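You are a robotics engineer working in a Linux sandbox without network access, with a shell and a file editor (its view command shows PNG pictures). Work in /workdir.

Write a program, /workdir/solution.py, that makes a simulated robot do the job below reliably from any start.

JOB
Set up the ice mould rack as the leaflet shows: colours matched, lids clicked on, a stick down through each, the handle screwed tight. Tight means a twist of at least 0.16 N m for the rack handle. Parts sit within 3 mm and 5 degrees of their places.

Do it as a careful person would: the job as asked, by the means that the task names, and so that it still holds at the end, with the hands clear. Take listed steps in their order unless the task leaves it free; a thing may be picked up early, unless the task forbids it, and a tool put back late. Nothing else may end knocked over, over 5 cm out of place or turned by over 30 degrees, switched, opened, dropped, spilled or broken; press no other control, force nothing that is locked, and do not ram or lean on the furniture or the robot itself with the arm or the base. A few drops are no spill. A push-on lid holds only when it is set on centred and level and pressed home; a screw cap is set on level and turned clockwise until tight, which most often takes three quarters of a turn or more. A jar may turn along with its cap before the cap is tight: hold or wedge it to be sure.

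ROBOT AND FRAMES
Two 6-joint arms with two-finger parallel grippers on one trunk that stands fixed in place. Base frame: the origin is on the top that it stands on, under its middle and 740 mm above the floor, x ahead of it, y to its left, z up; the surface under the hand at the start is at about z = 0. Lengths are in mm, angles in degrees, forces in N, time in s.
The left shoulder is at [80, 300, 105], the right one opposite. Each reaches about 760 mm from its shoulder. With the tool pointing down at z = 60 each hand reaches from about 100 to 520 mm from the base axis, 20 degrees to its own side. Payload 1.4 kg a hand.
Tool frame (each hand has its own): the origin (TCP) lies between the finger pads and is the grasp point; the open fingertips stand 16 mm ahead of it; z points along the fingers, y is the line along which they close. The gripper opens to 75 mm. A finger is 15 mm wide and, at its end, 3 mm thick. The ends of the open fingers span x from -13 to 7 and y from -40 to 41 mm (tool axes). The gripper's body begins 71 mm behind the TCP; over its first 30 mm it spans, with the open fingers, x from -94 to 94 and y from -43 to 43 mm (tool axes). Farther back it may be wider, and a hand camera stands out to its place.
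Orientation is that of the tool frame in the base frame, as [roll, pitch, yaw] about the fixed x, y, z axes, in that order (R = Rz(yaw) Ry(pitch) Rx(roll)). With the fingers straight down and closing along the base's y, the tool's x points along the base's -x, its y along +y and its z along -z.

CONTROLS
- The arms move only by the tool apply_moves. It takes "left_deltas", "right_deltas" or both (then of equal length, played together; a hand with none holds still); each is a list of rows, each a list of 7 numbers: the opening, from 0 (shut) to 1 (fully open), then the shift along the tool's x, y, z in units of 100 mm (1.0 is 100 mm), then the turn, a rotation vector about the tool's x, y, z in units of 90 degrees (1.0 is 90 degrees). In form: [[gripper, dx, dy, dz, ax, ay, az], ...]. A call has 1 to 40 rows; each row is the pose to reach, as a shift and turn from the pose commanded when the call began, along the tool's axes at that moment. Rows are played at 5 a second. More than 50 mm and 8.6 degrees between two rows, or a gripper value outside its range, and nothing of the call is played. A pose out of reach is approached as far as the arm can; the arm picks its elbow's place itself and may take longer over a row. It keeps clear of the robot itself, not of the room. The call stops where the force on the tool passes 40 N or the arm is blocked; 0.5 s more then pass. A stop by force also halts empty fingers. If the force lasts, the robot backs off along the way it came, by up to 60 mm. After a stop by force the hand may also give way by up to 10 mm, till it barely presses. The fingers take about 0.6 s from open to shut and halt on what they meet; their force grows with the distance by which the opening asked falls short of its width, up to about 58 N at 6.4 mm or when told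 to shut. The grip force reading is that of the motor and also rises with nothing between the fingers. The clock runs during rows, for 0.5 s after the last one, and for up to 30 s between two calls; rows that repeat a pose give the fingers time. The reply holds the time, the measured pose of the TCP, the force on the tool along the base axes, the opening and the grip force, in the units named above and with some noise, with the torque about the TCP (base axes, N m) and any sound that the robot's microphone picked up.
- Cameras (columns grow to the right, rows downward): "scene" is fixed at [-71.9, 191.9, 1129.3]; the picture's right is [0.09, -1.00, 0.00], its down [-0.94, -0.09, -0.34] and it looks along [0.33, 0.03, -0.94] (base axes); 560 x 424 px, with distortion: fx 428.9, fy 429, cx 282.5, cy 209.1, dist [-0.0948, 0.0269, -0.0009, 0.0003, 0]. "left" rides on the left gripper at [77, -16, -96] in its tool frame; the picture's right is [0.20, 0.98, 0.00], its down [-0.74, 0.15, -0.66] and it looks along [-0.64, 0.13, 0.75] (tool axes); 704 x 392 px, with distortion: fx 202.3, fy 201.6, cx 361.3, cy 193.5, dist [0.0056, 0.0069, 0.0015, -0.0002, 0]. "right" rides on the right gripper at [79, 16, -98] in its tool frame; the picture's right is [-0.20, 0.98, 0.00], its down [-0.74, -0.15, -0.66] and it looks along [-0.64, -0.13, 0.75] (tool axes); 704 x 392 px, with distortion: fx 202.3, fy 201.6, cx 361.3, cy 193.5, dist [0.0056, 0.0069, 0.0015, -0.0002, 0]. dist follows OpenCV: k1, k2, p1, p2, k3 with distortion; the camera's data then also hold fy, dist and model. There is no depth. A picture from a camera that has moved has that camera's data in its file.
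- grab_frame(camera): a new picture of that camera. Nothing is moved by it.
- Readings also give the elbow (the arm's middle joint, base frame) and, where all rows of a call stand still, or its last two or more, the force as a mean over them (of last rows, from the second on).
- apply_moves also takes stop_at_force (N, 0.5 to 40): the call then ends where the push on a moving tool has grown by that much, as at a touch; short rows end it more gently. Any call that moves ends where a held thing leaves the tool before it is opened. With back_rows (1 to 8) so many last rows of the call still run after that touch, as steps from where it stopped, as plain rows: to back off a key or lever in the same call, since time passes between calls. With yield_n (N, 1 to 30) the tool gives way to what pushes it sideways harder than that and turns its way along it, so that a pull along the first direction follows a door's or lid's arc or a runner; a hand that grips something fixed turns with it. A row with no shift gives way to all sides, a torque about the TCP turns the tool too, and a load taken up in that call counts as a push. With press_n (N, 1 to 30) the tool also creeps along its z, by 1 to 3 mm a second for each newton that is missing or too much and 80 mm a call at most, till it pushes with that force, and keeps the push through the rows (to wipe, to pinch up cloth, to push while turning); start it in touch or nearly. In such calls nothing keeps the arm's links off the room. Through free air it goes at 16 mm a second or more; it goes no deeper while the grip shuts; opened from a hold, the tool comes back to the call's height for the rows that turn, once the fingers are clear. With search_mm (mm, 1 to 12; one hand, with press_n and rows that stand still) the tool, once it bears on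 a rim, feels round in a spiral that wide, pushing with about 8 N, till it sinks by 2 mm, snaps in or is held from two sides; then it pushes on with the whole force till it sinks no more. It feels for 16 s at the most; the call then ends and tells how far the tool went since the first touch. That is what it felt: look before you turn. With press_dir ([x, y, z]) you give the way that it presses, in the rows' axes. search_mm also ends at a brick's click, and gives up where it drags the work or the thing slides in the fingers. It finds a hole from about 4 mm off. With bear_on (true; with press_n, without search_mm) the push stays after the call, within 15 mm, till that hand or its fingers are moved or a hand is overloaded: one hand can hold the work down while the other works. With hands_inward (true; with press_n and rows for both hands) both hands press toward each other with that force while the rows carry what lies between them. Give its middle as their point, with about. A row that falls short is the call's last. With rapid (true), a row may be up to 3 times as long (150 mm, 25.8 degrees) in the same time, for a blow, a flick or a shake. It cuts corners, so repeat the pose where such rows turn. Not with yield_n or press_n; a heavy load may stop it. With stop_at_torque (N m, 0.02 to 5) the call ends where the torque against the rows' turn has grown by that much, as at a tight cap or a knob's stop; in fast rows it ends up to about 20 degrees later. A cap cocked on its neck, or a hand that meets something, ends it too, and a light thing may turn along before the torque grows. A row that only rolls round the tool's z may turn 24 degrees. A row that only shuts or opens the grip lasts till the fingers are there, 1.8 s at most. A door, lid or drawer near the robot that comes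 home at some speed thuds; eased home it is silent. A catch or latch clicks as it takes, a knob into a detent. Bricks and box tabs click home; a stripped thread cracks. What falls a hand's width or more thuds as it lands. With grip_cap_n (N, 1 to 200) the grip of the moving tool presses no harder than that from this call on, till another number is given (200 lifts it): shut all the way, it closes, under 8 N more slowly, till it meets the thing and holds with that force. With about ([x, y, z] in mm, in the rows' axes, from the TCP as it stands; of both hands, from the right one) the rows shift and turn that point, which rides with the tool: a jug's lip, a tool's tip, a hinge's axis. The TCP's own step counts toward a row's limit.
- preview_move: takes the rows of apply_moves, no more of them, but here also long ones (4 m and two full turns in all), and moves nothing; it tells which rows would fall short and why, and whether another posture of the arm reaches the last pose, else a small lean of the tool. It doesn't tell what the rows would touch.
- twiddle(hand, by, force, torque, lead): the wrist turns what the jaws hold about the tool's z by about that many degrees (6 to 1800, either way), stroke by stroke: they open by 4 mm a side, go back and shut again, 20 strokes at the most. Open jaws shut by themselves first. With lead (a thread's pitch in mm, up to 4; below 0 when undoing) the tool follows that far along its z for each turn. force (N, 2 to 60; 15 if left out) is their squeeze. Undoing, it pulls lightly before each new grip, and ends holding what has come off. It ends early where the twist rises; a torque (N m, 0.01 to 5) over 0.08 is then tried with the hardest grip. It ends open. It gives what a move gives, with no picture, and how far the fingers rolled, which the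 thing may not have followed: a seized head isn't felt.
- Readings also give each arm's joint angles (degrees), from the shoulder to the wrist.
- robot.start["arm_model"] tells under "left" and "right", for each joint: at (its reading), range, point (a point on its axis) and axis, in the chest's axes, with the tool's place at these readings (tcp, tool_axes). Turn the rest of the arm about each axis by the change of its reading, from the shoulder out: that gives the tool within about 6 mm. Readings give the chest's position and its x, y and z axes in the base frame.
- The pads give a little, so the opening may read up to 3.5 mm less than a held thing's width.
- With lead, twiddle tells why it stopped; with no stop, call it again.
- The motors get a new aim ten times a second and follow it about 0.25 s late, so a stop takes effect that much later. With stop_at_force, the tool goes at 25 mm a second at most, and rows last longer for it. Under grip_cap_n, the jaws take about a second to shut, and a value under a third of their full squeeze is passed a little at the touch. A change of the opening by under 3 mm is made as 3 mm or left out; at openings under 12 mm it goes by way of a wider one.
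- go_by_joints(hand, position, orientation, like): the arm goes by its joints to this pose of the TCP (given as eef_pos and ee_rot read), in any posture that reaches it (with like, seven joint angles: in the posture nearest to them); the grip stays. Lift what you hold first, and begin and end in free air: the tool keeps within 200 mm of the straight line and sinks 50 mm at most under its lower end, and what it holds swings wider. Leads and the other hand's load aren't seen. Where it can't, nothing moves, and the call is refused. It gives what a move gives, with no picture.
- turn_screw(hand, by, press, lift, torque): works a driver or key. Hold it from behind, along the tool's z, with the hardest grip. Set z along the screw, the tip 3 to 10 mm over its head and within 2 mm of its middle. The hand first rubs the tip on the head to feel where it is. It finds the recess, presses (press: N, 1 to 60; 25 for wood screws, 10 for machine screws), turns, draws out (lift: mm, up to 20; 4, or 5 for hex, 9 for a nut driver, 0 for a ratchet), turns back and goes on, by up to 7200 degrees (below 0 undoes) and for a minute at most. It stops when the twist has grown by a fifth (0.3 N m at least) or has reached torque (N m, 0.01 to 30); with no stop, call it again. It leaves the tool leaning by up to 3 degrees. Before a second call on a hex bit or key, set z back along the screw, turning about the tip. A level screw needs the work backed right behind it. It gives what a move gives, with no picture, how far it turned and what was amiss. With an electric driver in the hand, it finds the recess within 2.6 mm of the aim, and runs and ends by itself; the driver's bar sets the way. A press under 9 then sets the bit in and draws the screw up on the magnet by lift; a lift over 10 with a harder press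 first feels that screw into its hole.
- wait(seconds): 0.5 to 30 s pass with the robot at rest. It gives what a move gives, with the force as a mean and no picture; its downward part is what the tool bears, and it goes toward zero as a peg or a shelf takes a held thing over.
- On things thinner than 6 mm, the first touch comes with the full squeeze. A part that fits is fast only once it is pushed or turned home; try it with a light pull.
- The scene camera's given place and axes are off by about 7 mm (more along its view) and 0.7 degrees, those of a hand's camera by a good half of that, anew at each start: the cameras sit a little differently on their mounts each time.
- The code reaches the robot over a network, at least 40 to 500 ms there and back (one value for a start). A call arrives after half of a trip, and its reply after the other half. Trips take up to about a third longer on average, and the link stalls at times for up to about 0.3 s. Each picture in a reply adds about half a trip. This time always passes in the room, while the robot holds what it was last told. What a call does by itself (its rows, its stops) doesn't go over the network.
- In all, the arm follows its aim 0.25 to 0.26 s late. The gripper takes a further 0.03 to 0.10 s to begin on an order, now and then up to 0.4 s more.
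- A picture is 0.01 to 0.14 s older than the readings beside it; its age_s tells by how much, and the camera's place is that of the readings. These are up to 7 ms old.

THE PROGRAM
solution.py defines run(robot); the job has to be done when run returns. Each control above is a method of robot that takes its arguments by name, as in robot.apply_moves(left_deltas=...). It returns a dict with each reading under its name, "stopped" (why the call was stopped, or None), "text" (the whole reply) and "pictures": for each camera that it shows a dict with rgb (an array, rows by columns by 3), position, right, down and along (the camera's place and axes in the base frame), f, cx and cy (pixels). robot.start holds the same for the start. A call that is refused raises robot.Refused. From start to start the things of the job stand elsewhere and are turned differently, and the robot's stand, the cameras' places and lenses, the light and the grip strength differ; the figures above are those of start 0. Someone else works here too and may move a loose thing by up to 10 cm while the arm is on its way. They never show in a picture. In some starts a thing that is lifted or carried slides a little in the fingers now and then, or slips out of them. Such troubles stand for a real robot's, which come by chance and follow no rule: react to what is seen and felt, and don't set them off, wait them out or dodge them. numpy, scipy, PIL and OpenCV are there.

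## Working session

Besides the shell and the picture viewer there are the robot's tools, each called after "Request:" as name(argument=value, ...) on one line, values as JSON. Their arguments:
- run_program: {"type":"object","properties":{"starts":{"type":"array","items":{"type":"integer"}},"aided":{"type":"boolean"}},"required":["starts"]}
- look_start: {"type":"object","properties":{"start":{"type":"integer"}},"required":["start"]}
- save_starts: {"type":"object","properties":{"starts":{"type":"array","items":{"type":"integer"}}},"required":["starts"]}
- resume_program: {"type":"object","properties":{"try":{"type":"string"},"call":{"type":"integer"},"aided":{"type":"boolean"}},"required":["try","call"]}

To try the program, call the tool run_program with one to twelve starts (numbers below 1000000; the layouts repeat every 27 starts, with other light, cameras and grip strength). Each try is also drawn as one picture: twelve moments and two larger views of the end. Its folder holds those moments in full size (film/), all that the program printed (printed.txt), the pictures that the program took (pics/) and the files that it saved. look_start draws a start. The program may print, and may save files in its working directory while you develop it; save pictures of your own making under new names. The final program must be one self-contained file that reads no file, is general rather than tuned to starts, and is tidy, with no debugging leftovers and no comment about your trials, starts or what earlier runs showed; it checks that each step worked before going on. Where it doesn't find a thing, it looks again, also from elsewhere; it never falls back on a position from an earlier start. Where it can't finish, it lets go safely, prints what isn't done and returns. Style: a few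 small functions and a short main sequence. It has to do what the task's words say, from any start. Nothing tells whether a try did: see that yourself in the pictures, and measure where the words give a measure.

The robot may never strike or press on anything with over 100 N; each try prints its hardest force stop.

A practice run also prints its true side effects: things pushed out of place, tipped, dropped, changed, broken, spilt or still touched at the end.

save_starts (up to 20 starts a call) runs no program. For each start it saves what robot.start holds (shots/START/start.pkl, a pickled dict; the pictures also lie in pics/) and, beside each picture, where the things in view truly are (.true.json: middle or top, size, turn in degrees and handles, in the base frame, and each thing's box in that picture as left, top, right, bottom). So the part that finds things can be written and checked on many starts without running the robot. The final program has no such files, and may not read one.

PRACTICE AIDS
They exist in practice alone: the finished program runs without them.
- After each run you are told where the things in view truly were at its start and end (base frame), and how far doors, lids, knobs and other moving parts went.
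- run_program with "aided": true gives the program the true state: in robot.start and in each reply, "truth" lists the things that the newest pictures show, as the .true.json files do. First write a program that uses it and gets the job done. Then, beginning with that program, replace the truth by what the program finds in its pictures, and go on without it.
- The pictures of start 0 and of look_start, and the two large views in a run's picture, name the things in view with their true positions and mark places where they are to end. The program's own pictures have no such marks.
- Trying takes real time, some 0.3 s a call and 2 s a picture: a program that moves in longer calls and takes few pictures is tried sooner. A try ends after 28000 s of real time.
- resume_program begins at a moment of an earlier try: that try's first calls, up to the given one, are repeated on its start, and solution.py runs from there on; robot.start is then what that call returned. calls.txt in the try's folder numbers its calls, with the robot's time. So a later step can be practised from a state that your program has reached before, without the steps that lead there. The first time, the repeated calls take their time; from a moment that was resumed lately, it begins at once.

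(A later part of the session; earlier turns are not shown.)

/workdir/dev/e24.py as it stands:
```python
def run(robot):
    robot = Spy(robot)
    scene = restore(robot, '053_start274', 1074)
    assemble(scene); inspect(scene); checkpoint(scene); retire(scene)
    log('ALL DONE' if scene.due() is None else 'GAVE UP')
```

```bash
cd /workdir/dev; ls; cat b.sh; cat r.sh; wc -l src/*.py; diff -r src src_v21
```

```text
a.png
b.png
b.sh
cal0.py
cal1.py
cal2.py
e0.py
e1.py
e10.py
e11.py
e12.py
e13.py
e14.py
e15.py
e16.py
e17.py
e18.py
e19.py
e2.py
e20.py
e21.py
e22.py
e23.py
e24.py
e25.py
e26.py
e27.py
e3.py
e4.py
e5.py
e6.py
e7.py
e8.py
e9.py
ed.py
ends.py
fit.pkl
fit2.pkl
fr.py
ft.sh
guard.pkl
gx.pkl
h.py
kin.py
lint.py
m.py
mot.py
o1.txt
o2.txt
obs.pkl
parts0.pkl
prevB.pkl
r.sh
recal.pkl
release.py
selfx.pkl
sheet.py
sheet0.png
sheet1.png
sheet2.png
sheet3.png
sheet4.png
sm.sh
sol_035.py
sol_037.py
src
src_v1
src_v10
src_v11
src_v12
src_v13
src_v14
src_v15
src_v15b
src_v16
src_v17
src_v18
src_v19
src_v2
src_v20
src_v21
src_v3
src_v4
src_v5
src_v6
src_v7
src_v8
src_v9
sticks.pkl
sticks2.pkl
sticks3.pkl
strips.pkl
t0.py
t1.py
t10.py
t100.py
t101.py
t102.py
t103.py
t104.py
t105.py
t106.py
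t107.py
t108.py
t109.py
t11.py
t110.py
t111.py
t112.py
t113.py
t114.py
t115.py
t116.py
t117.py
t118.py
t119.py
t12.py
t120.py
t121.py
t122.py
t123.py
t124.py
t125.py
t126.py
t127.py
t128.py
t129.py
t13.py
t130.py
t131.py
t132.py
t133.py
t134.py
t14.py
t140.py
t141.py
t142.py
t143.py
t144.py
t145.py
t146.py
t147.py
t148.py
t15.py
t150.py
t151.py
t152.py
t153.py
t154.py
t155.py
t156.py
t157.py
t158.py
t16.py
t160.py
t161.py
t162.py
t163.py
t17.py
t18.py
t19.py
t2.py
t20.py
t21.py
t22.py
t23.py
t24.py
t25.py
t26.py
t27.py
t28.py
t29.py
t3.py
t30.py
t31.py
t32.py
t33.py
t34.py
t35.py
t36.py
t37.py
t38.py
t39.py
t4.py
t40.py
t41.py
t42.py
t43.py
t44.py
t45.py
t46.py
t47.py
t48.py
t49.py
t5.py
t50.py
t51.py
t52.py
t53.py
t54.py
t55.py
t56.py
t57.py
t58.py
t59.py
t6.py
t60.py
t61.py
t62.py
t63.py
t64.py
t65.py
t66.py
t67.py
t68.py
t69.py
t7.py
t70.py
t71.py
t72.py
t73.py
t74.py
t75.py
t76.py
t77.py
t78.py
t8.py
t80.py
t81.py
t82.py
t83.py
t84.py
t85.py
t86.py
t87.py
t88.py
t89.py
t9.py
t90.py
t91.py
t92.py
t93.py
t94.py
t95.py
t96.py
t97.py
t98.py
tidy_v19.py
tr.py
v.sh
ws.py
x_dev.py
x_mot.py
#!/bin/bash
cd /workdir; cat dev/src/[a-w]_*.py dev/x_dev.py dev/$1.py > solution.py; python3 -m py_compile solution.py
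#!/bin/bash
# r.sh run call: build for resuming
cat > /workdir/dev/e24.py <<X
def run(robot):
    robot = Spy(robot)
    scene = restore(robot, '$1', $2)
    assemble(scene); inspect(scene); checkpoint(scene); retire(scene)
    log('ALL DONE' if scene.due() is None else 'GAVE UP')
X
cd /workdir/dev; ./b.sh e24
   202 src/a_geo.py
   200 src/b_view.py
    81 src/c_room.py
   248 src/d_arm.py
    64 src/e_plan.py
   428 src/f_things.py
   129 src/g_find.py
    68 src/h_table.py
   146 src/k_scene.py
    90 src/l_survey.py
   140 src/m_ways.py
   736 src/n_job.py
  2532 total
diff -r src/d_arm.py src_v21/d_arm.py
195,206c195
<     def clear_of(self, obstacles, ends, wary, slide):
<         """A test of the postures on a way between two ends, which asks for less room near these, and for some if the held part slides down."""
<         loads = [(self.carried, 14 if wary else 8)] + ([(moved_balls(self.grip @ up(-slide), self.held.balls), 3)] if slide else [])
<         opening, places = max(self.width, self.opening), forward(0, ends)[:, :3, 3]
<         least = [np.minimum(self.room(ends, obstacles, opening, load), 6) - 1.5 for load, _ in loads]
< 
<         def clear(q):
<             more = (0.08 if wary else 0.04) * np.linalg.norm(forward(0, q)[:, None, :3, 3] - places, axis=-1)
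<             return np.all([self.room(q, obstacles, opening, load) >= np.minimum((low + more).min(1), most) for (load, most), low in zip(loads, least)], 0)
<         return clear
< 
<     def route(self, goal, obstacles, wary, slide=0):
---
>     def route(self, goal, obstacles, wary):
207a197
>         carried, opening = self.carried, max(self.width, self.opening)
209c199,204
<         clear = self.clear_of(obstacles, ends, wary, slide)
---
>         rooms, places = self.room(ends, obstacles, opening, carried), forward(0, ends)[:, :3, 3]
> 
>         def clear(q):
>             away = np.linalg.norm(forward(0, q)[:, None, :3, 3] - places, axis=-1)
>             needed = (np.minimum(rooms, 6) - 1.5 + (0.08 if wary else 0.04) * away).min(1)
>             return self.room(q, obstacles, opening, carried) >= np.minimum(needed, 14 if wary else 8)
240,241c235
<         slide = self.held and self.held.slide
<         path = slack(goal) > 0 and (slide and self.route(goal, obstacles, True, slide) or self.route(goal, obstacles, True) or self.route(goal, obstacles, False))
---
>         path = slack(goal) > 0 and (self.route(goal, obstacles, True) or self.route(goal, obstacles, False))
diff -r src/f_things.py src_v21/f_things.py
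14d13
<     slide = 0  # how far it may slide down in the fingers without that being felt
242c241
<     seat, release, rises, slide = 9.0, 68.0, (34, 38), 18
---
>     seat, release, rises = 9.0, 68.0, (34, 38)
diff -r src/n_job.py src_v21/n_job.py
541c541
<     if isinstance(part, Stick) or isinstance(part, Lid) and width > 15:  # a stick may turn as it slides down, and a lid in a grip on its boss's ends
---
>     if isinstance(part, Lid) and width > 15:  # a grip on the boss's ends does not square it
661,662c661,662
< def assemble(scene, kind):
<     """Puts all the parts of one kind in the rack. Tells whether they are in."""
---
> def assemble(scene):
>     """Puts all the parts in the rack, in the leaflet's order."""
664c664
<     while scene.due() is kind and vain < 24 and scene.sweeps < 4:
---
>     while scene.due() and vain < 24 and scene.sweeps < 4:
677d676
<     return scene.due() is not kind
725,730c724,726
<         for kind in JOB:
<             if not assemble(scene, kind):
<                 break
<             if kind in (Stick, Handle):
<                 with suppress(*FAULTS):
<                     inspect(scene)
---
>         assemble(scene)
>         if scene.due() is None:
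>             inspect(scene)
```

```bash
cd /workdir/dev; cat src/n_job.py
```

```text
# ---------------------------------------------------------------- taking a part

def look_again(scene):
    """Looks over all the table for the parts that are missing."""
    scene.sweeps += 1
    views = [view for arm in scene.workers for view in sweep(scene, arm, DICE.uniform(-15, 15))]
    scene.update_holder(views)
    scene.update_parts(views, (PURPLE, ORANGE, GREEN, STEEL))
    log('swept', ' | '.join(f'{p} {p.middle.round().astype(int)} t{p.tilt:.0f} {p.score:.2f}' for p in scene.loose(scene.due())))


def relocate(scene, part, views):
    """Finds the things anew that lie round the place where a loose part was."""
    if isinstance(part, Stick):
        return scene.update_holder(views) if part.looks < 2 else look_again(scene)
    scene.update_parts(views, [part.colour], part.middle)
    log('relocated', ' | '.join(f'{p} {p.middle.round().astype(int)} t{p.tilt:.0f} {p.score:.2f}' for p in scene.loose() if p.colour == part.colour))


def watch(scene, arm, view):
    """Makes sure that the loose parts near by are still where they were."""
    for part in scene.loose((Mould, Lid, Handle)):
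        if part.score > SURE and np.linalg.norm((part.middle - view.tool[:3, 3])[:2]) < 220 and part is not arm.held and not part.checked:
            part.others = Obstacles(scene.solids(part))
            colouring = part.colouring(view)
            if colouring is not None and colouring < 0.1 and all(np.linalg.norm(part.middle - spot) > 20 for spot in scene.doubted):
                scene.doubted.append(part.middle)
                log('gone', part, part.middle, colouring)
                relocate(scene, part, [view] + scene.look_round(arm, part.middle))
                raise Trouble(f"the {part} seemed to be gone")


def sight(scene, part, view, *options):
    """Fits a loose part to a picture, a stick by way of its holder, and tells how well it matches."""
    if not isinstance(part, Stick):
        return scene.examine(part, [view], *options)
    if (score := scene.examine(scene.holder, [view])) < 0.6:
        score = scene.examine(scene.holder, [view])
    scene.examine(part, [view], None, (3, 2))
    return score


def check(scene, arm, part, R=None):
    """Looks at a loose part from near by, and all round it if it is not as expected."""
    azimuth = heading(part.middle - arm.base)
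    if isinstance(part, Stick) and R is not None:
        R = leaning(azimuth, 10, wrap(heading(part.place[:3, 1]) - azimuth, 180))
    R = leaning(azimuth, 10) if R is None else R
    view, before = scene.look_at(arm, apply(part.place, part.focus * Z), R, part=part), part.place
    part.score = sight(scene, part, view)
    log('check', part, part.middle, part.tilt, part.score)
    enough = 0.65 - 0.07 * min(part.looks, 3)
    if part.score <= min(enough, 0.5):
        part.place = part.place if isinstance(part, Stick) else before
        views = [view] + scene.look_round(arm, part.middle)
        part.score = 0 if isinstance(part, Stick) else scene.examine(part, views)
        log('check again', part, part.middle, part.tilt, part.score)
        if part.score <= enough:
            part.looks += 1
            return relocate(scene, part, views)
        view = max(views, key=part.agreement)
    part.checked = True
    part.orient(view)
    scene.table.forget(Obstacles(part.solids()))
    watch(scene, arm, view)


def pick(scene, arm, part, grasp, tool):
    """Takes a part and lifts it."""
    grip, part.checked = inv(tool) @ part.place, False
    scene.go(arm, up(part.rises[0]) @ tool)
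    view, before = arm.look(), part.place
    score = sight(scene, part, view, np.minimum(part.freedom(), [4, 4, 1.5, 1.5, 1.5, 4]), (5, 3, 2), None, -9)
    log('hover', part, gap(before, part.place), score)
    if score < 0.25:
        part.place = before
        if part.colouring(view) is not None:
            raise Trouble(f"the {part} is not where it was")
    if isinstance(part, Stick):  # seen edge-on, its distance shows badly
        farther = gap(before, part.place)[0]
        part.place = part.place @ shift((np.clip(0.4 * farther, -1.5, 1.5) - farther) * X)
    tool, out = part.place @ inv(grip), pull(scene, part)
    arm.straight(up(8) @ tool)
    arm.settle(up(8) @ tool)
    arm.straight(up(-2 * isinstance(part, Lid)) @ tool, free=False)
    arm.shut(grasp.squeeze)
    log('shut', arm.width, grasp.width, gap(arm.tool, tool), arm.force)
    if isinstance(part, Lid) and abs(arm.width + grasp.width - 30.5) < 3.5:
        grip = grip @ pose(spin(Z, 90))
    elif abs(arm.width - grasp.width + 1) > 3.5 or arm.width < 0.6:
        arm.open(grasp.opening)
        arm.straight(up(part.rises[0]) @ arm.tool)
        if isinstance(part, Stick):
            look_again(scene)
        raise Trouble(f"the {part} was not caught")
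    arm.held, arm.slipped, arm.grip = part, False, nudged(np.eye(4), gap(arm.tool, tool) * (1, 0, not isinstance(part, Lid), 0, 1, 0)) @ grip
    if out.any():
        arm.straight(shift(out + 3 * Z) @ tool, free=False)
    arm.straight(shift(out + part.rises[0] * Z) @ tool)
    if isinstance(part, Stick):
        draw_out(arm, tool)


def draw_out(arm, tool):
    """Takes a stick clear of its slot, or puts it back if the holder weighs on it."""
    log('drawn out', (arm.tool - tool)[2, 3], arm.force)
    if (arm.tool - tool)[2, 3] < Stick.rises[0] - 5:
        arm.straight(tool, free=False)
        let_go(arm, tool @ arm.grip)
        raise Trouble("the stick has jammed in its holder")
    with suppress(NoWay):
        arm.straight(up(8) @ arm.tool)


def feel_grip(scene, arm, view, share=1.0):
    """Corrects where the held part sits in the fingers, trying wide turns and slides where a small correction does not fit."""
    part = arm.held
    old = arm.grip  # dbg
    if isinstance(part, Handle) and part.goes_home(arm.grip, arm.width):  # a light touch at its foot turns it
        part.search(view, view.tool @ pose(spin(Y, np.arange(-20, 21))) @ arm.grip)
    score = scene.examine(part, [view], np.multiply(part.slip, share), (8, 5, 3, 2), view.tool)
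    if score < 0.45:
        fitted = part.place
        part.search(view, view.tool @ pose(spin(Y, np.arange(-40, 41, 2)), np.outer(range(-12, 7, 3), arm.grip[:3, 2])[:, None]).reshape(-1, 4, 4) @ arm.grip)
        wide = scene.examine(part, [view], part.slip, (5, 3, 2), view.tool)
        log('wide', score, wide, gap(np.eye(4), inv(view.tool) @ part.place @ inv(old)))
        if wide < score + 0.2:
            part.place = fitted
    arm.grip = inv(view.tool) @ part.place
    log('in hand', gap(np.eye(4), arm.grip @ inv(old)), score)


def let_go(arm, place):
    part, arm.held = arm.held, None
    part.place, part.oriented, part.misses = place, False, 0
    arm.push((0, 0, 0), 0)
    arm.open(min(arm.width + 17, 75))
    with suppress(Trouble):
        arm.straight(up(part.rises[0]) @ arm.tool)


def touch_down(scene, arm, tool):
    """Brings the held part down on the table, after a look at the spot."""
    part = arm.held
    watch(scene, arm, scene.look_at(arm, (tool @ arm.grip)[:3, 3], tool[:3, :3], 150))
    scene.go(arm, up(part.rises[0]) @ tool)
    arm.straight(up(-2) @ tool, free=False, mm=7)
    log('touch down', part, (tool @ arm.grip)[:3, 3], gap(arm.tool, tool), arm.force)


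def plan_swing(scene, arm):
    """Tool poses that swing round the knob of the held handle while its foot stands on the table, or None."""
    knob, lean, share = apply(arm.grip, KNOB * Z), lean_of(arm.grip), np.linspace(0, 1, 9)
    grips = pinch(KNOB, 0, lean + (-22 - lean) * share) @ shift(-knob)
    spots = np.reshape([spot for spot in free_spots(scene, arm.held, 25) if not spot[2] and spot[0] > 20], (-1, 1, 1, 1, 3))
    tilts = np.outer((-4, 0, 4), 1 - share) - 4 * share
    tools = (pose(spin(Z, ANY_WAY)[:, None, None] @ spin(Y, tilts), spots) @ grips).reshape(-1, len(share), 4, 4)
    q = arm.joints_for(np.concatenate([tools, up(25) @ tools[:, ::8]], 1))
    tools, q = (column[slack(q).min(1) > 4] for column in (tools, q))
    room = arm.room(q[:, :9:4], scene.obstacles(arm), arm.width).min(1) if len(tools) else np.zeros(1)
    if room.max() < 4:
        return None
    q, ahead = q[:, 0], tools[:, 0, 2, 2]
    cost = 4 * ramp(room, 16, 4) + 99 * (room < 4) + abs(q[:, 4:]).sum(1) / 60 + ramp(abs(q[:, 2] - 105), 35, 70) + abs(q[:, 0] - arm.q[0]) / 300 - 6 * ahead
    cost += 2 * ramp(arm.own_room(q, arm.width, arm.carried), 50, 10) + np.minimum(shunning(tools[:, 0], arm.held.failures), 9)
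    log('swing', lean, (tools[cost.argmin(), 0] @ arm.grip)[:3, 3], tilt_of(tools[cost.argmin(), 0] @ pose(DOWN)), q[cost.argmin()], room[cost.argmin()])
    return tools[cost.argmin()]


def swing(scene, arm, tools):
    """Stands the handle on the table, swings the loosened fingers round its knob till they hold it from above, and looks how they do."""
    part, knob = arm.held, apply(arm.grip, KNOB * Z)
    part.failures.append(tools[0])
    touch_down(scene, arm, tools[0])
    arm.push(knob, 5)
    arm.shut(13)
    tools = shift((arm.tool @ arm.grip - tools[0] @ arm.grip)[:3, 3]) @ tools
    log('stands', apply(arm.tool, arm.grip[:3, 3]), arm.force)
    sunk = 0
    with suppress(NoWay):
        for tool in tools:
            arm.send(along([arm.aim, arm.loaded(arm.joints_for(up(-sunk) @ tool), knob, 7)], 12, 3))
            sunk = (apply(tool, knob) - apply(arm.tool, knob))[2]
            log('   swung', apply(arm.tool, knob) - apply(tool, knob), arm.force, arm.width)
            if sunk > 10:
                break
    arm.shut(part.squeeze)
    arm.straight(up(25) @ arm.tool)
    view = arm.look()
    x, z, lean = grid(range(-3, 7, 3), range(0, 10, 3), range(-90, 10)).reshape(-1, 3).T
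    part.search(view, view.tool @ shift(np.outer(x, X) + np.outer(z, Z)) @ inv(pinch(KNOB, 0, lean)))
    log('found', lean_of(inv(view.tool) @ part.place), apply(inv(view.tool) @ part.place, 105 * Z))
    scene.examine(part, [view], part.slip, (5, 3, 2, 2), view.tool)
    arm.grip = inv(view.tool) @ part.place
    log('fitted', lean_of(arm.grip), apply(arm.grip, 105 * Z), arm.grip[:3, 3])


def upright(scene, arm):
    """Gets the knob of the held handle into the fingers from above. One that keeps missing the stud is stood on the table and looked at again."""
    part = arm.held
    for again in (part.misses == 6, False):
        if -76 < lean_of(arm.grip) < 30 and (again or not part.goes_home(arm.grip, arm.width)) and (tools := plan_swing(scene, arm)) is not None:
            swing(scene, arm, tools)


# ---------------------------------------------------------------- putting a part in the rack

FACE = 18  # the steps of a stroke from one of the knob's ten faces to the next
BESIDE = 38.0  # how far along the rack from the stud its top is bare, with the most room between the lids
OVERSHOT = 2.1  # how much farther from the camera the socket is made out than it is
TRIES = np.array([(0, 0), (0, 0), (3, 0), (-3, 0), (0, 2.3), (0, -2.3), (0, 0), (6, 0), (-6, 0)])  # where to aim after so many misses, along the tool's x and y


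def track_rack(scene, arm, view):
    """Corrects where the rack is, and looks round for it if it is not there."""
    old = scene.rack.place  # dbg
    score = scene.examine(scene.rack, [view])
    log('rack', gap(old, scene.rack.place), score)
    if score < 0.3:
        tops = [80 * (hole in scene.seated(Lid)) or 74 * (hole in scene.seated(Mould)) for hole in range(6)]
        views = scene.look_round(arm, scene.rack.middle)
        scene.move(scene.rack, max((search_rack(view, tops) for view in views), key=lambda found: found[0])[1])
        scene.examine(scene.rack, views)
        raise Trouble("the rack has been moved")


def hover(scene, arm, tool, sign):
    """Brings the held part over the place of its release; a stick or the handle so that the camera has its foot against something plain."""
    over = up(arm.held.rises[1]) @ tool
    if isinstance(arm.held, Handle):
        return scene.go(arm, shift(BESIDE * arm.side * scene.rack.place[:3, 1]) @ over)
    if isinstance(arm.held, Stick):
        foot, eye = apply(over, [arm.grip[:3, 3], arm.mount()[:3, 3]])
        back = (foot - eye) * (1, 1, 0) * (foot[2] - Lid.seat - Lid.rim[1]) / (foot - eye)[2]
        for side in np.array([-17, 17]) * arm.side * sign:
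            with suppress(NoWay):
                return scene.go(arm, shift(back + side * unit(over[:3, 1] * (1, 1, 0))) @ over)
    scene.go(arm, over)


def look_over(scene, arm, tool):
    """Looks at the held part over its place, and corrects the grip. A marked turn of a stick has to show against two backgrounds."""
    part, grip, fits = arm.held, arm.grip, []
    while not fits or isinstance(part, Stick) and len(fits) < 2 and fits[0][0] > 2.5:
        arm.grip = grip
        hover(scene, arm, tool, (-1) ** (part.misses + len(fits)))
        feel_grip(scene, arm, view := arm.look(), 0.4 if isinstance(part, Handle) else 1)
        fits.append((np.linalg.norm(gap(grip, arm.grip)[3:]), arm.grip))
    turn, arm.grip = min(fits, key=lambda fit: fit[0])
    if isinstance(part, Stick) and turn > 5 and not part.misses:  # to the camera, a slide looks like a turn
        arm.grip, part.misses = grip, 1
        raise Trouble("the stick may have slid in the fingers")
    if turn > 8:
        raise Trouble(f"the {part} has turned in the fingers")
    return view


def aim_at(scene, arm, hole, place):
    """Brings the held part over a hole, looks at both, and gives the tool's pose for the part's release there."""
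    part, turned, tool = arm.held, scene.rack.place[:3, :3].T @ place[:3, :3], place @ inv(arm.grip)
    view = look_over(scene, arm, tool)
    old = scene.rack.place  # dbg
    score = scene.examine(scene.rack, [view], [3, 3, 0.01, 0.01, 0.01, 0.7], (4, 3, 2))
    log('rack near', gap(old, scene.rack.place), score)
    if score < 0.3:
        raise Trouble("the rack is not where it was")
    spot = scene.rack.seat_for(hole, part.release)[:3, 3]
    if isinstance(part, Stick):
        lid = scene.seated(Lid)[hole]
        if scene.examine(lid, [view], [1.5, 1.5, 0.3, 1, 1, 0.01], (4, 3, 2)) > 0.4:
            log('slot', apply(lid.place, lid.height * Z) - spot, lid.tilt)
            spot[:2] = apply(lid.place, lid.height * Z)[:2]
    log('truly', part.middle, truths(part.middle))
    return pose(scene.rack.place[:3, :3] @ turned, spot + TRIES[part.misses % len(TRIES)] @ unit(tool[:3, :2].T * (1, 1, 0))) @ inv(arm.grip)


def foot_height(arm):
    return (arm.tool @ arm.grip)[2, 3]


def feed(arm, tool, touch, end):
    """Lines the held part's foot up over the height at which it may touch, and lowers it step by step. Tells whether it has got to the end."""
    foot, spot = arm.grip[:3, 3], (tool @ arm.grip)[:3, 3]
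    aim, last = up(-spot[2]) @ tool, np.inf
    arm.straight(up(touch + 13) @ aim)
    arm.settle(up(touch + 13) @ aim, foot)
    for height in np.arange(touch + 7, end - 9, -5):
        arm.straight(up(height) @ aim, free=False)
        log('   fed', height, apply(arm.tool, foot) - spot * (1, 1, 0), arm.force)
< truncated lines 292-412 >
...ls whether it has got tight."""
    knob = apply(arm.grip, KNOB * Z)
    q, at = stroke(arm, tool, knob)
    turned = careful = snug = 0
    for _ in range(40):
        twist = 0
        with suppress(Trouble):
            while at < len(q) - 1 and twist < TIGHT and snug < 30:
                step = min(1 if turned < careful else 6, len(q) - 1 - at)
                at, turned = at + step, turned + 2 * step
                arm.send(along([arm.aim, arm.loaded(q[at] + np.clip(8 * (q[at] - arm.q), -arm.PLAY, arm.PLAY), knob, 9)], 25, 7))
                twist = arm.reply[arm.hand + "_ft_torque"][2]
                careful, snug = turned + 30 if twist > 0.16 else careful, snug + 2 * step if twist > 0.24 else 0
                if twist > 0.16 or at == len(q) - 1:  # dbg
                    log('turn', turned, twist, rotvec(arm.tool[:3, :3] @ arm.tool_at(arm.aim)[:3, :3].T)[2], apply(arm.tool, knob) - apply(tool, knob), arm.force, arm.width)
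        tight, snug = twist >= TIGHT or snug >= 30, 0
        if (tight and turned > 360) or turned > 2500:
            return tight
        arm.push(knob, 0)
        arm.open(46)
        back = at % FACE if at >= FACE else 0
        arm.follow(q[back:at + 1:3][::-1], free=False)
        arm.shut(Handle.squeeze)
        at, arm.slipped = back, False
        if arm.width < 20:
            raise Trouble("the handle has not stayed on the stud")
    return False


def put_handle(scene, arm, tool):
    """Sets the handle's socket on the stud, and screws it tight."""
    tool = shift(OVERSHOT * unit((tool @ (arm.grip - arm.mount()))[:3, 3] * (1, 1, 0))) @ tool
    feed(arm, tool, Rack.stud_top - 1, Handle.seat - 1)
    log('on stud', foot_height(arm), truths(scene.rack.middle))
    if abs(foot_height(arm) - Handle.release) > 3.5:
        return False
    arm.held.tight = tighten(arm, up(foot_height(arm) - Handle.release) @ tool)
    return True


def straighten(scene, arm, part, off):
    """Pinches a lid or a stick in the rack, which turns it in line with the fingers, and draws it to its place from so far off."""
    stack = [thing for thing in scene.things if thing.hole == part.hole]
    costs, tools = accesses(arm, part.in_rack, part.place, [0 * Z, off, off + 30 * Z, 30 * Z], scene.obstacles(arm, *stack))
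    log('straighten', part, part.hole, off, costs)
    if np.isinf(costs.min()):
        return
    tool, grasp = tools[costs.argmin()], part.in_rack[costs.argmin()]
    arm.opening = grasp.opening
    with suppress(Trouble):
        scene.go(arm, shift(off + 30 * Z) @ tool)
        arm.straight(shift(off + 2 * Z) @ tool)
        arm.settle(shift(off + 2 * Z) @ tool, within=1.5)
        arm.shut(grasp.squeeze)
        with suppress(Trouble):
            arm.straight(tool, free=False, mm=5)
        log('righted', arm.width, gap(tool, arm.tool), arm.force)
        arm.open(grasp.opening)
        arm.straight(up(30) @ arm.tool)


def shown_seated(scene, part, views):
    """Whether the pictures show a part at its place in the rack."""
    seat, score = part.place, scene.examine(part, views, [1.5, 1.5, 2, 1, 1, 0.01])
    log('PLACED', part, part.hole, gap(seat, part.place), score, truths(part.middle))
    part.place = seat
    return score > 0.5


def confirm(scene, arm, part):
    """Makes sure by sight that a part is where it has been put in the rack."""
    if not shown_seated(scene, part, [scene.look_at(arm, apply(part.place, part.height * Z), arm.tool[:3, :3])]):
        if not shown_seated(scene, part, views := scene.look_round(arm, part.middle)):
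            look_for(scene, part, views)
            raise Trouble(f"the {part} is not in its place")


def look_for(scene, part, views):
    """Finds a part that has got away: a mould or a stick may have fallen into its place."""
    part.hole, lost = None, part.place
    for hole in scene.free_holes(part) if isinstance(part, (Mould, Stick)) and type(part) is scene.due() else ():
        part.hole, part.place = hole, scene.rack.seat_for(hole, part.seat)
        if np.linalg.norm((part.place - lost)[:2, 3]) < 30 and shown_seated(scene, part, views):
            return
    scene.things.remove(part)
    scene.update_parts(views, [part.colour], lost[:3, 3])


@contextmanager
def bound_for(part, tool):
    """Notes a tool pose that turns out to be out of the arm's way, so that another one is chosen."""
    try:
        yield
    except NoWay:
        part.failures.append(tool)
        raise


def deliver(scene, arm, wanted):
    """Puts the held part in the rack, or on the table for another grip."""
    part = arm.held
    if type(part) is scene.due() is Handle and arm.width > 20 and np.isfinite(home_costs(scene, part, [6])[0, scene.workers.index(arm), 0]):
        upright(scene, arm)
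    hole, tool = destination(scene, arm, wanted)
    if hole is not None:
        with bound_for(part, tool):
            view = scene.look_at(arm, (scene.rack.middle + scene.rack.seat_for(hole, 48)[:3, 3]) / 2, tool[:3, :3], 140)
        track_rack(scene, arm, view)
    else:
        view = arm.look()
    if not isinstance(part, Stick):
        feel_grip(scene, arm, view)
    hole, tool = destination(scene, arm, hole)
    log('deliver', part, hole, arm.joints_for(tool))
    with bound_for(part, tool):
        if hole is None:
            touch_down(scene, arm, tool)
            return let_go(arm, tool @ arm.grip)
        place = tool @ arm.grip
        if part.misses in part.doubts:
            with suppress(NoWay):
                feel_length(scene, arm, tool)
        tool = aim_at(scene, arm, hole, place)
        if not {Mould: put_mould, Lid: put_lid, Stick: put_stick, Handle: put_handle}[type(part)](scene, arm, tool):
            part.misses += 1
            arm.straight(up(part.release + part.rises[1] - foot_height(arm)) @ arm.tool)
            raise Trouble(f"the {part} did not go in")
    part.hole, width = hole, arm.width
    let_go(arm, up(part.seat - part.release) @ tool @ arm.grip)
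    if isinstance(part, Stick) or isinstance(part, Lid) and width > 15:  # a stick may turn as it slides down, and a lid in a grip on its boss's ends
        straighten(scene, arm, part, 0 * Z)
    if not isinstance(part, Handle):
        confirm(scene, arm, part)


def set_aside(scene, arm):
    """Lets go of the held part on a free spot of the table: at rest if the grip allows that, else as low as it does."""
    tools = []
    with suppress(Trouble):
        tools.append(destination(scene, arm, None, home=False)[1])
    for spot in free_spots(scene, arm.held, 42):
        tool = pose(leaning(heading(spot - arm.base), 0), spot)
        balls = moved_balls(tool, np.r_[arm.carried, FINGER])
        tools.append(up(spot[2] - (balls[:, 2] - balls[:, 3]).min() + 3) @ tool)
    for tool in tools:
        with suppress(NoWay):
            touch_down(scene, arm, tool)
            return let_go(arm, tool @ arm.grip)


# ---------------------------------------------------------------- the job

TIP = 45.0  # how far over its lid's seat a stick is taken to set the mould upright
FAULTS = (Trouble, ValueError, LookupError)  # the last two come from pictures that show too little to reckon with


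def draw_aside(scene, part):
    """Draws the rack by its stud a little away from a part that lies half under it."""
    rack = scene.rack
    side = apply(inv(rack.place), part.middle)[:2] / rack.bulk[0][:2]
    away = -rack.place[:3, abs(side).argmax()] * np.sign(side[abs(side).argmax()])
    others = np.vstack([moved_balls(other.place, other.balls) for other in scene.loose() if other is not part] + [(0, 0, 0, 52)])
    rooms = Obstacles(rack.solids()).apart(moved_balls(pose(p=np.outer(range(42 - scene.drawn), -away)), others))
    drag = away * np.cumprod(rooms[1:] >= min(rooms[0], 3)).sum()
    ways = [(*accesses(arm, [rack.by_stud], rack.place, [0 * Z, 30 * Z, drag, drag + 30 * Z], scene.obstacles(arm, rack)), arm) for arm in scene.workers]
    cost, (tool,), arm = min(ways, key=lambda way: way[0])
    log('draw', part, drag, cost, arm.hand)
    scene.drawn += max(int(np.linalg.norm(drag)), 15)
    if np.isfinite(cost) and drag.any():
        arm.opening, before = rack.by_stud.opening, rack.place
        track_rack(scene, arm, scene.look_at(arm, rack.middle, tool[:3, :3]))
        tool = rack.place @ inv(before) @ tool
        scene.go(arm, up(30) @ tool)
        arm.straight(tool, free=False)
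        arm.shut(rack.by_stud.squeeze)
        start = arm.tool
        arm.haul(shift(drag) @ start)
        log('drawn', arm.width, gap(arm.tool, shift(drag) @ tool), arm.force)
        scene.move(rack, shift((arm.tool - start)[:3, 3] * (1, 1, 0)) @ rack.place)
        arm.push((0, 0, 0), 0)
        arm.open(rack.by_stud.opening)
        arm.straight(up(30) @ arm.tool)
        track_rack(scene, arm, scene.look_at(arm, rack.middle, tool[:3, :3]))
        check(scene, arm, part)


def shove(scene, part, arm, tool, push):
    """Pushes a part along the table with the shut fingers, and looks where it has got to."""
    log('shove', part, part.middle, arm.hand, tool[:3, 3], push)
    part.failures.append(tool)
    arm.shut(10)
    scene.go(arm, up(45) @ tool)
    arm.straight(tool, free=False)
    part.place = shift(push) @ part.place
    arm.straight(shift(push + 8 * unit(push)) @ tool, free=False, mm=6)
    arm.straight(up(45) @ arm.tool)
    relocate(scene, part, scene.look_round(arm, part.middle))


def advance(scene):
    """Takes one step toward having the parts that are due in the rack, after freeing those that lie in it."""
    scene.daring, racked = 0, Obstacles(scene.rack.solids())
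    for part in scene.loose(Plastic):
        if part.score > SURE and scene.drawn < 30 and part.middle[2] < 35 and racked.distance(part.middle, 30) < 22:
            if not np.isfinite(grasp_costs(scene, part, [part.place])).any():
                return draw_aside(scene, part)
    wanted = [part for part in scene.loose((Lid, Handle)) if ill_placed(scene, part)][:1] or [part for part in scene.loose(scene.due()) if scene.free_holes(part)]
    sure = [part for part in wanted if part.score > SURE or part.checked]
    unchecked = sorted((part for part in wanted if not part.checked and part.looks < 3), key=lambda part: part.looks - part.score)
    way = choose(scene, sure) if sure else None
    if way is None and unchecked:
        part = unchecked[0]
        part.looks += 1
        return check(scene, sorted(scene.workers, key=lambda arm: np.linalg.norm(part.middle - arm.base))[-(part.looks == 2)], part)
    if way is None and sure:
        scene.daring = 4
        way = choose(scene, sure)
    if way is None:
        log('no way', *[f'{p} {p.middle}' for p in sure])
        scene.daring = 0
        for part in sure:
            if not isinstance(part, Stick) and (plan := plan_shove(scene, part)):
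                return shove(scene, part, *plan)
        return look_again(scene)
    part, arm, grasp, hole = way
    log('choose', part, part.middle, part.tilt, arm.hand, part.grasps.index(grasp), hole)
    tool = reach(scene, arm, part, part.place, part.rises[0], [grasp])[1][0]
    part.failures.append(tool)
    arm.opening = grasp.opening
    if part.checked:
        pick(scene, arm, part, grasp, tool)
        deliver(scene, arm, hole)
    else:
        check(scene, arm, part, tool[:3, :3])
        part.failures.pop()


def recover(scene):
    """Makes sure of what the hands hold after something has gone wrong, and looks for what they have lost."""
    for arm in scene.workers:
        if arm.held and not arm.slipped:
            arm.shut(arm.squeeze)
        if arm.held and (arm.slipped or arm.width < 0.6):
            part, spot = arm.held, arm.tool[:3, 3]
            log('LOST', part, spot, arm.width)
            let_go(arm, arm.tool @ arm.grip)
            look_for(scene, part, scene.look_round(arm, spot))


def assemble(scene, kind):
    """Puts all the parts of one kind in the rack. Tells whether they are in."""
    done = vain = 0
    while scene.due() is kind and vain < 24 and scene.sweeps < 4:
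        checkpoint(scene)
        try:
            holding = [arm for arm in scene.workers if arm.held]
            deliver(scene, holding[0], None) if holding else advance(scene)
        except FAULTS:
            log('TROUBLE', trouble_text())
            vain += 1
            with suppress(*FAULTS):
                recover(scene)
        vain += 1
        if done < (count := len(scene.things) - len(scene.loose(Thing))):
            done, vain, scene.sweeps = count, 0, 0
    return scene.due() is not kind


def find_askew(scene):
    """Looks over the full rack, and notes the moulds that stand askew."""
    views, scene.askew = scene.look_round(scene.nearest_arm(scene.rack.middle), scene.rack.middle), {}
    scene.examine(scene.rack, views)
    for hole, lid in scene.seated(Lid).items():
        seat = lid.place
        level = scene.examine(lid, views, [1.5, 1.5, 2, 1, 1, 0.01])
        tilted = scene.examine(lid, views, [6, 6, 1, 6, 6, 0.01], (10, 8, 5, 3, 2))
        log('inspect', hole, len(views), level, tilted, gap(seat, lid.place))
        off, lid.place = (apply(lid.place, TIP * Z) - apply(seat, TIP * Z)) * (1, 1, 0), seat
        log('   tip off', np.linalg.norm(off))
        if tilted > max(level - 0.05, 0.4) and np.linalg.norm(off) > 8:
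            scene.askew[hole] = off


def inspect(scene):
    """Makes sure that nothing in the full rack has been knocked askew by a later step."""
    find_askew(scene)
    for _ in range(2):
        for hole, off in scene.askew.items():
            straighten(scene, scene.nearest_arm(scene.rack.middle), scene.seated(Stick)[hole], off)
        if scene.askew:
            find_askew(scene)


def retire(scene):
    """Leaves what a hand still holds on the table, takes the hands clear, and tells what is not done."""
    for arm in scene.workers:
        with suppress(*FAULTS):
            if arm.held:
                set_aside(scene, arm)
        with suppress(*FAULTS):
            scene.park(arm)
    missing = [f"{count - len(scene.seated(kind))} x {kind.__name__.lower()}" for kind, count in JOB.items() if len(scene.seated(kind)) < count]
    missing += ["tightening the handle" for handle in scene.seated(Handle).values() if not handle.tight]
    missing += [f"setting the {scene.seated(Mould)[hole]} upright" for hole in scene.askew]
    print("Not done: " + ", ".join(missing) if missing else "The rack is set up.")


def run(robot):
    robot = Spy(robot)  # dbg
    scene = Scene(robot)
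    try:
        survey(scene)
        brief(scene)  # dbg
        for kind in JOB:
            if not assemble(scene, kind):
                break
            if kind in (Stick, Handle):
                with suppress(*FAULTS):
                    inspect(scene)
    except FAULTS as fault:
        log('FAULT', trouble_text())
        print(f"Stopped: {fault}.")
    checkpoint(scene)
    retire(scene)
    log('ALL DONE' if scene.due() is None else 'GAVE UP')
```

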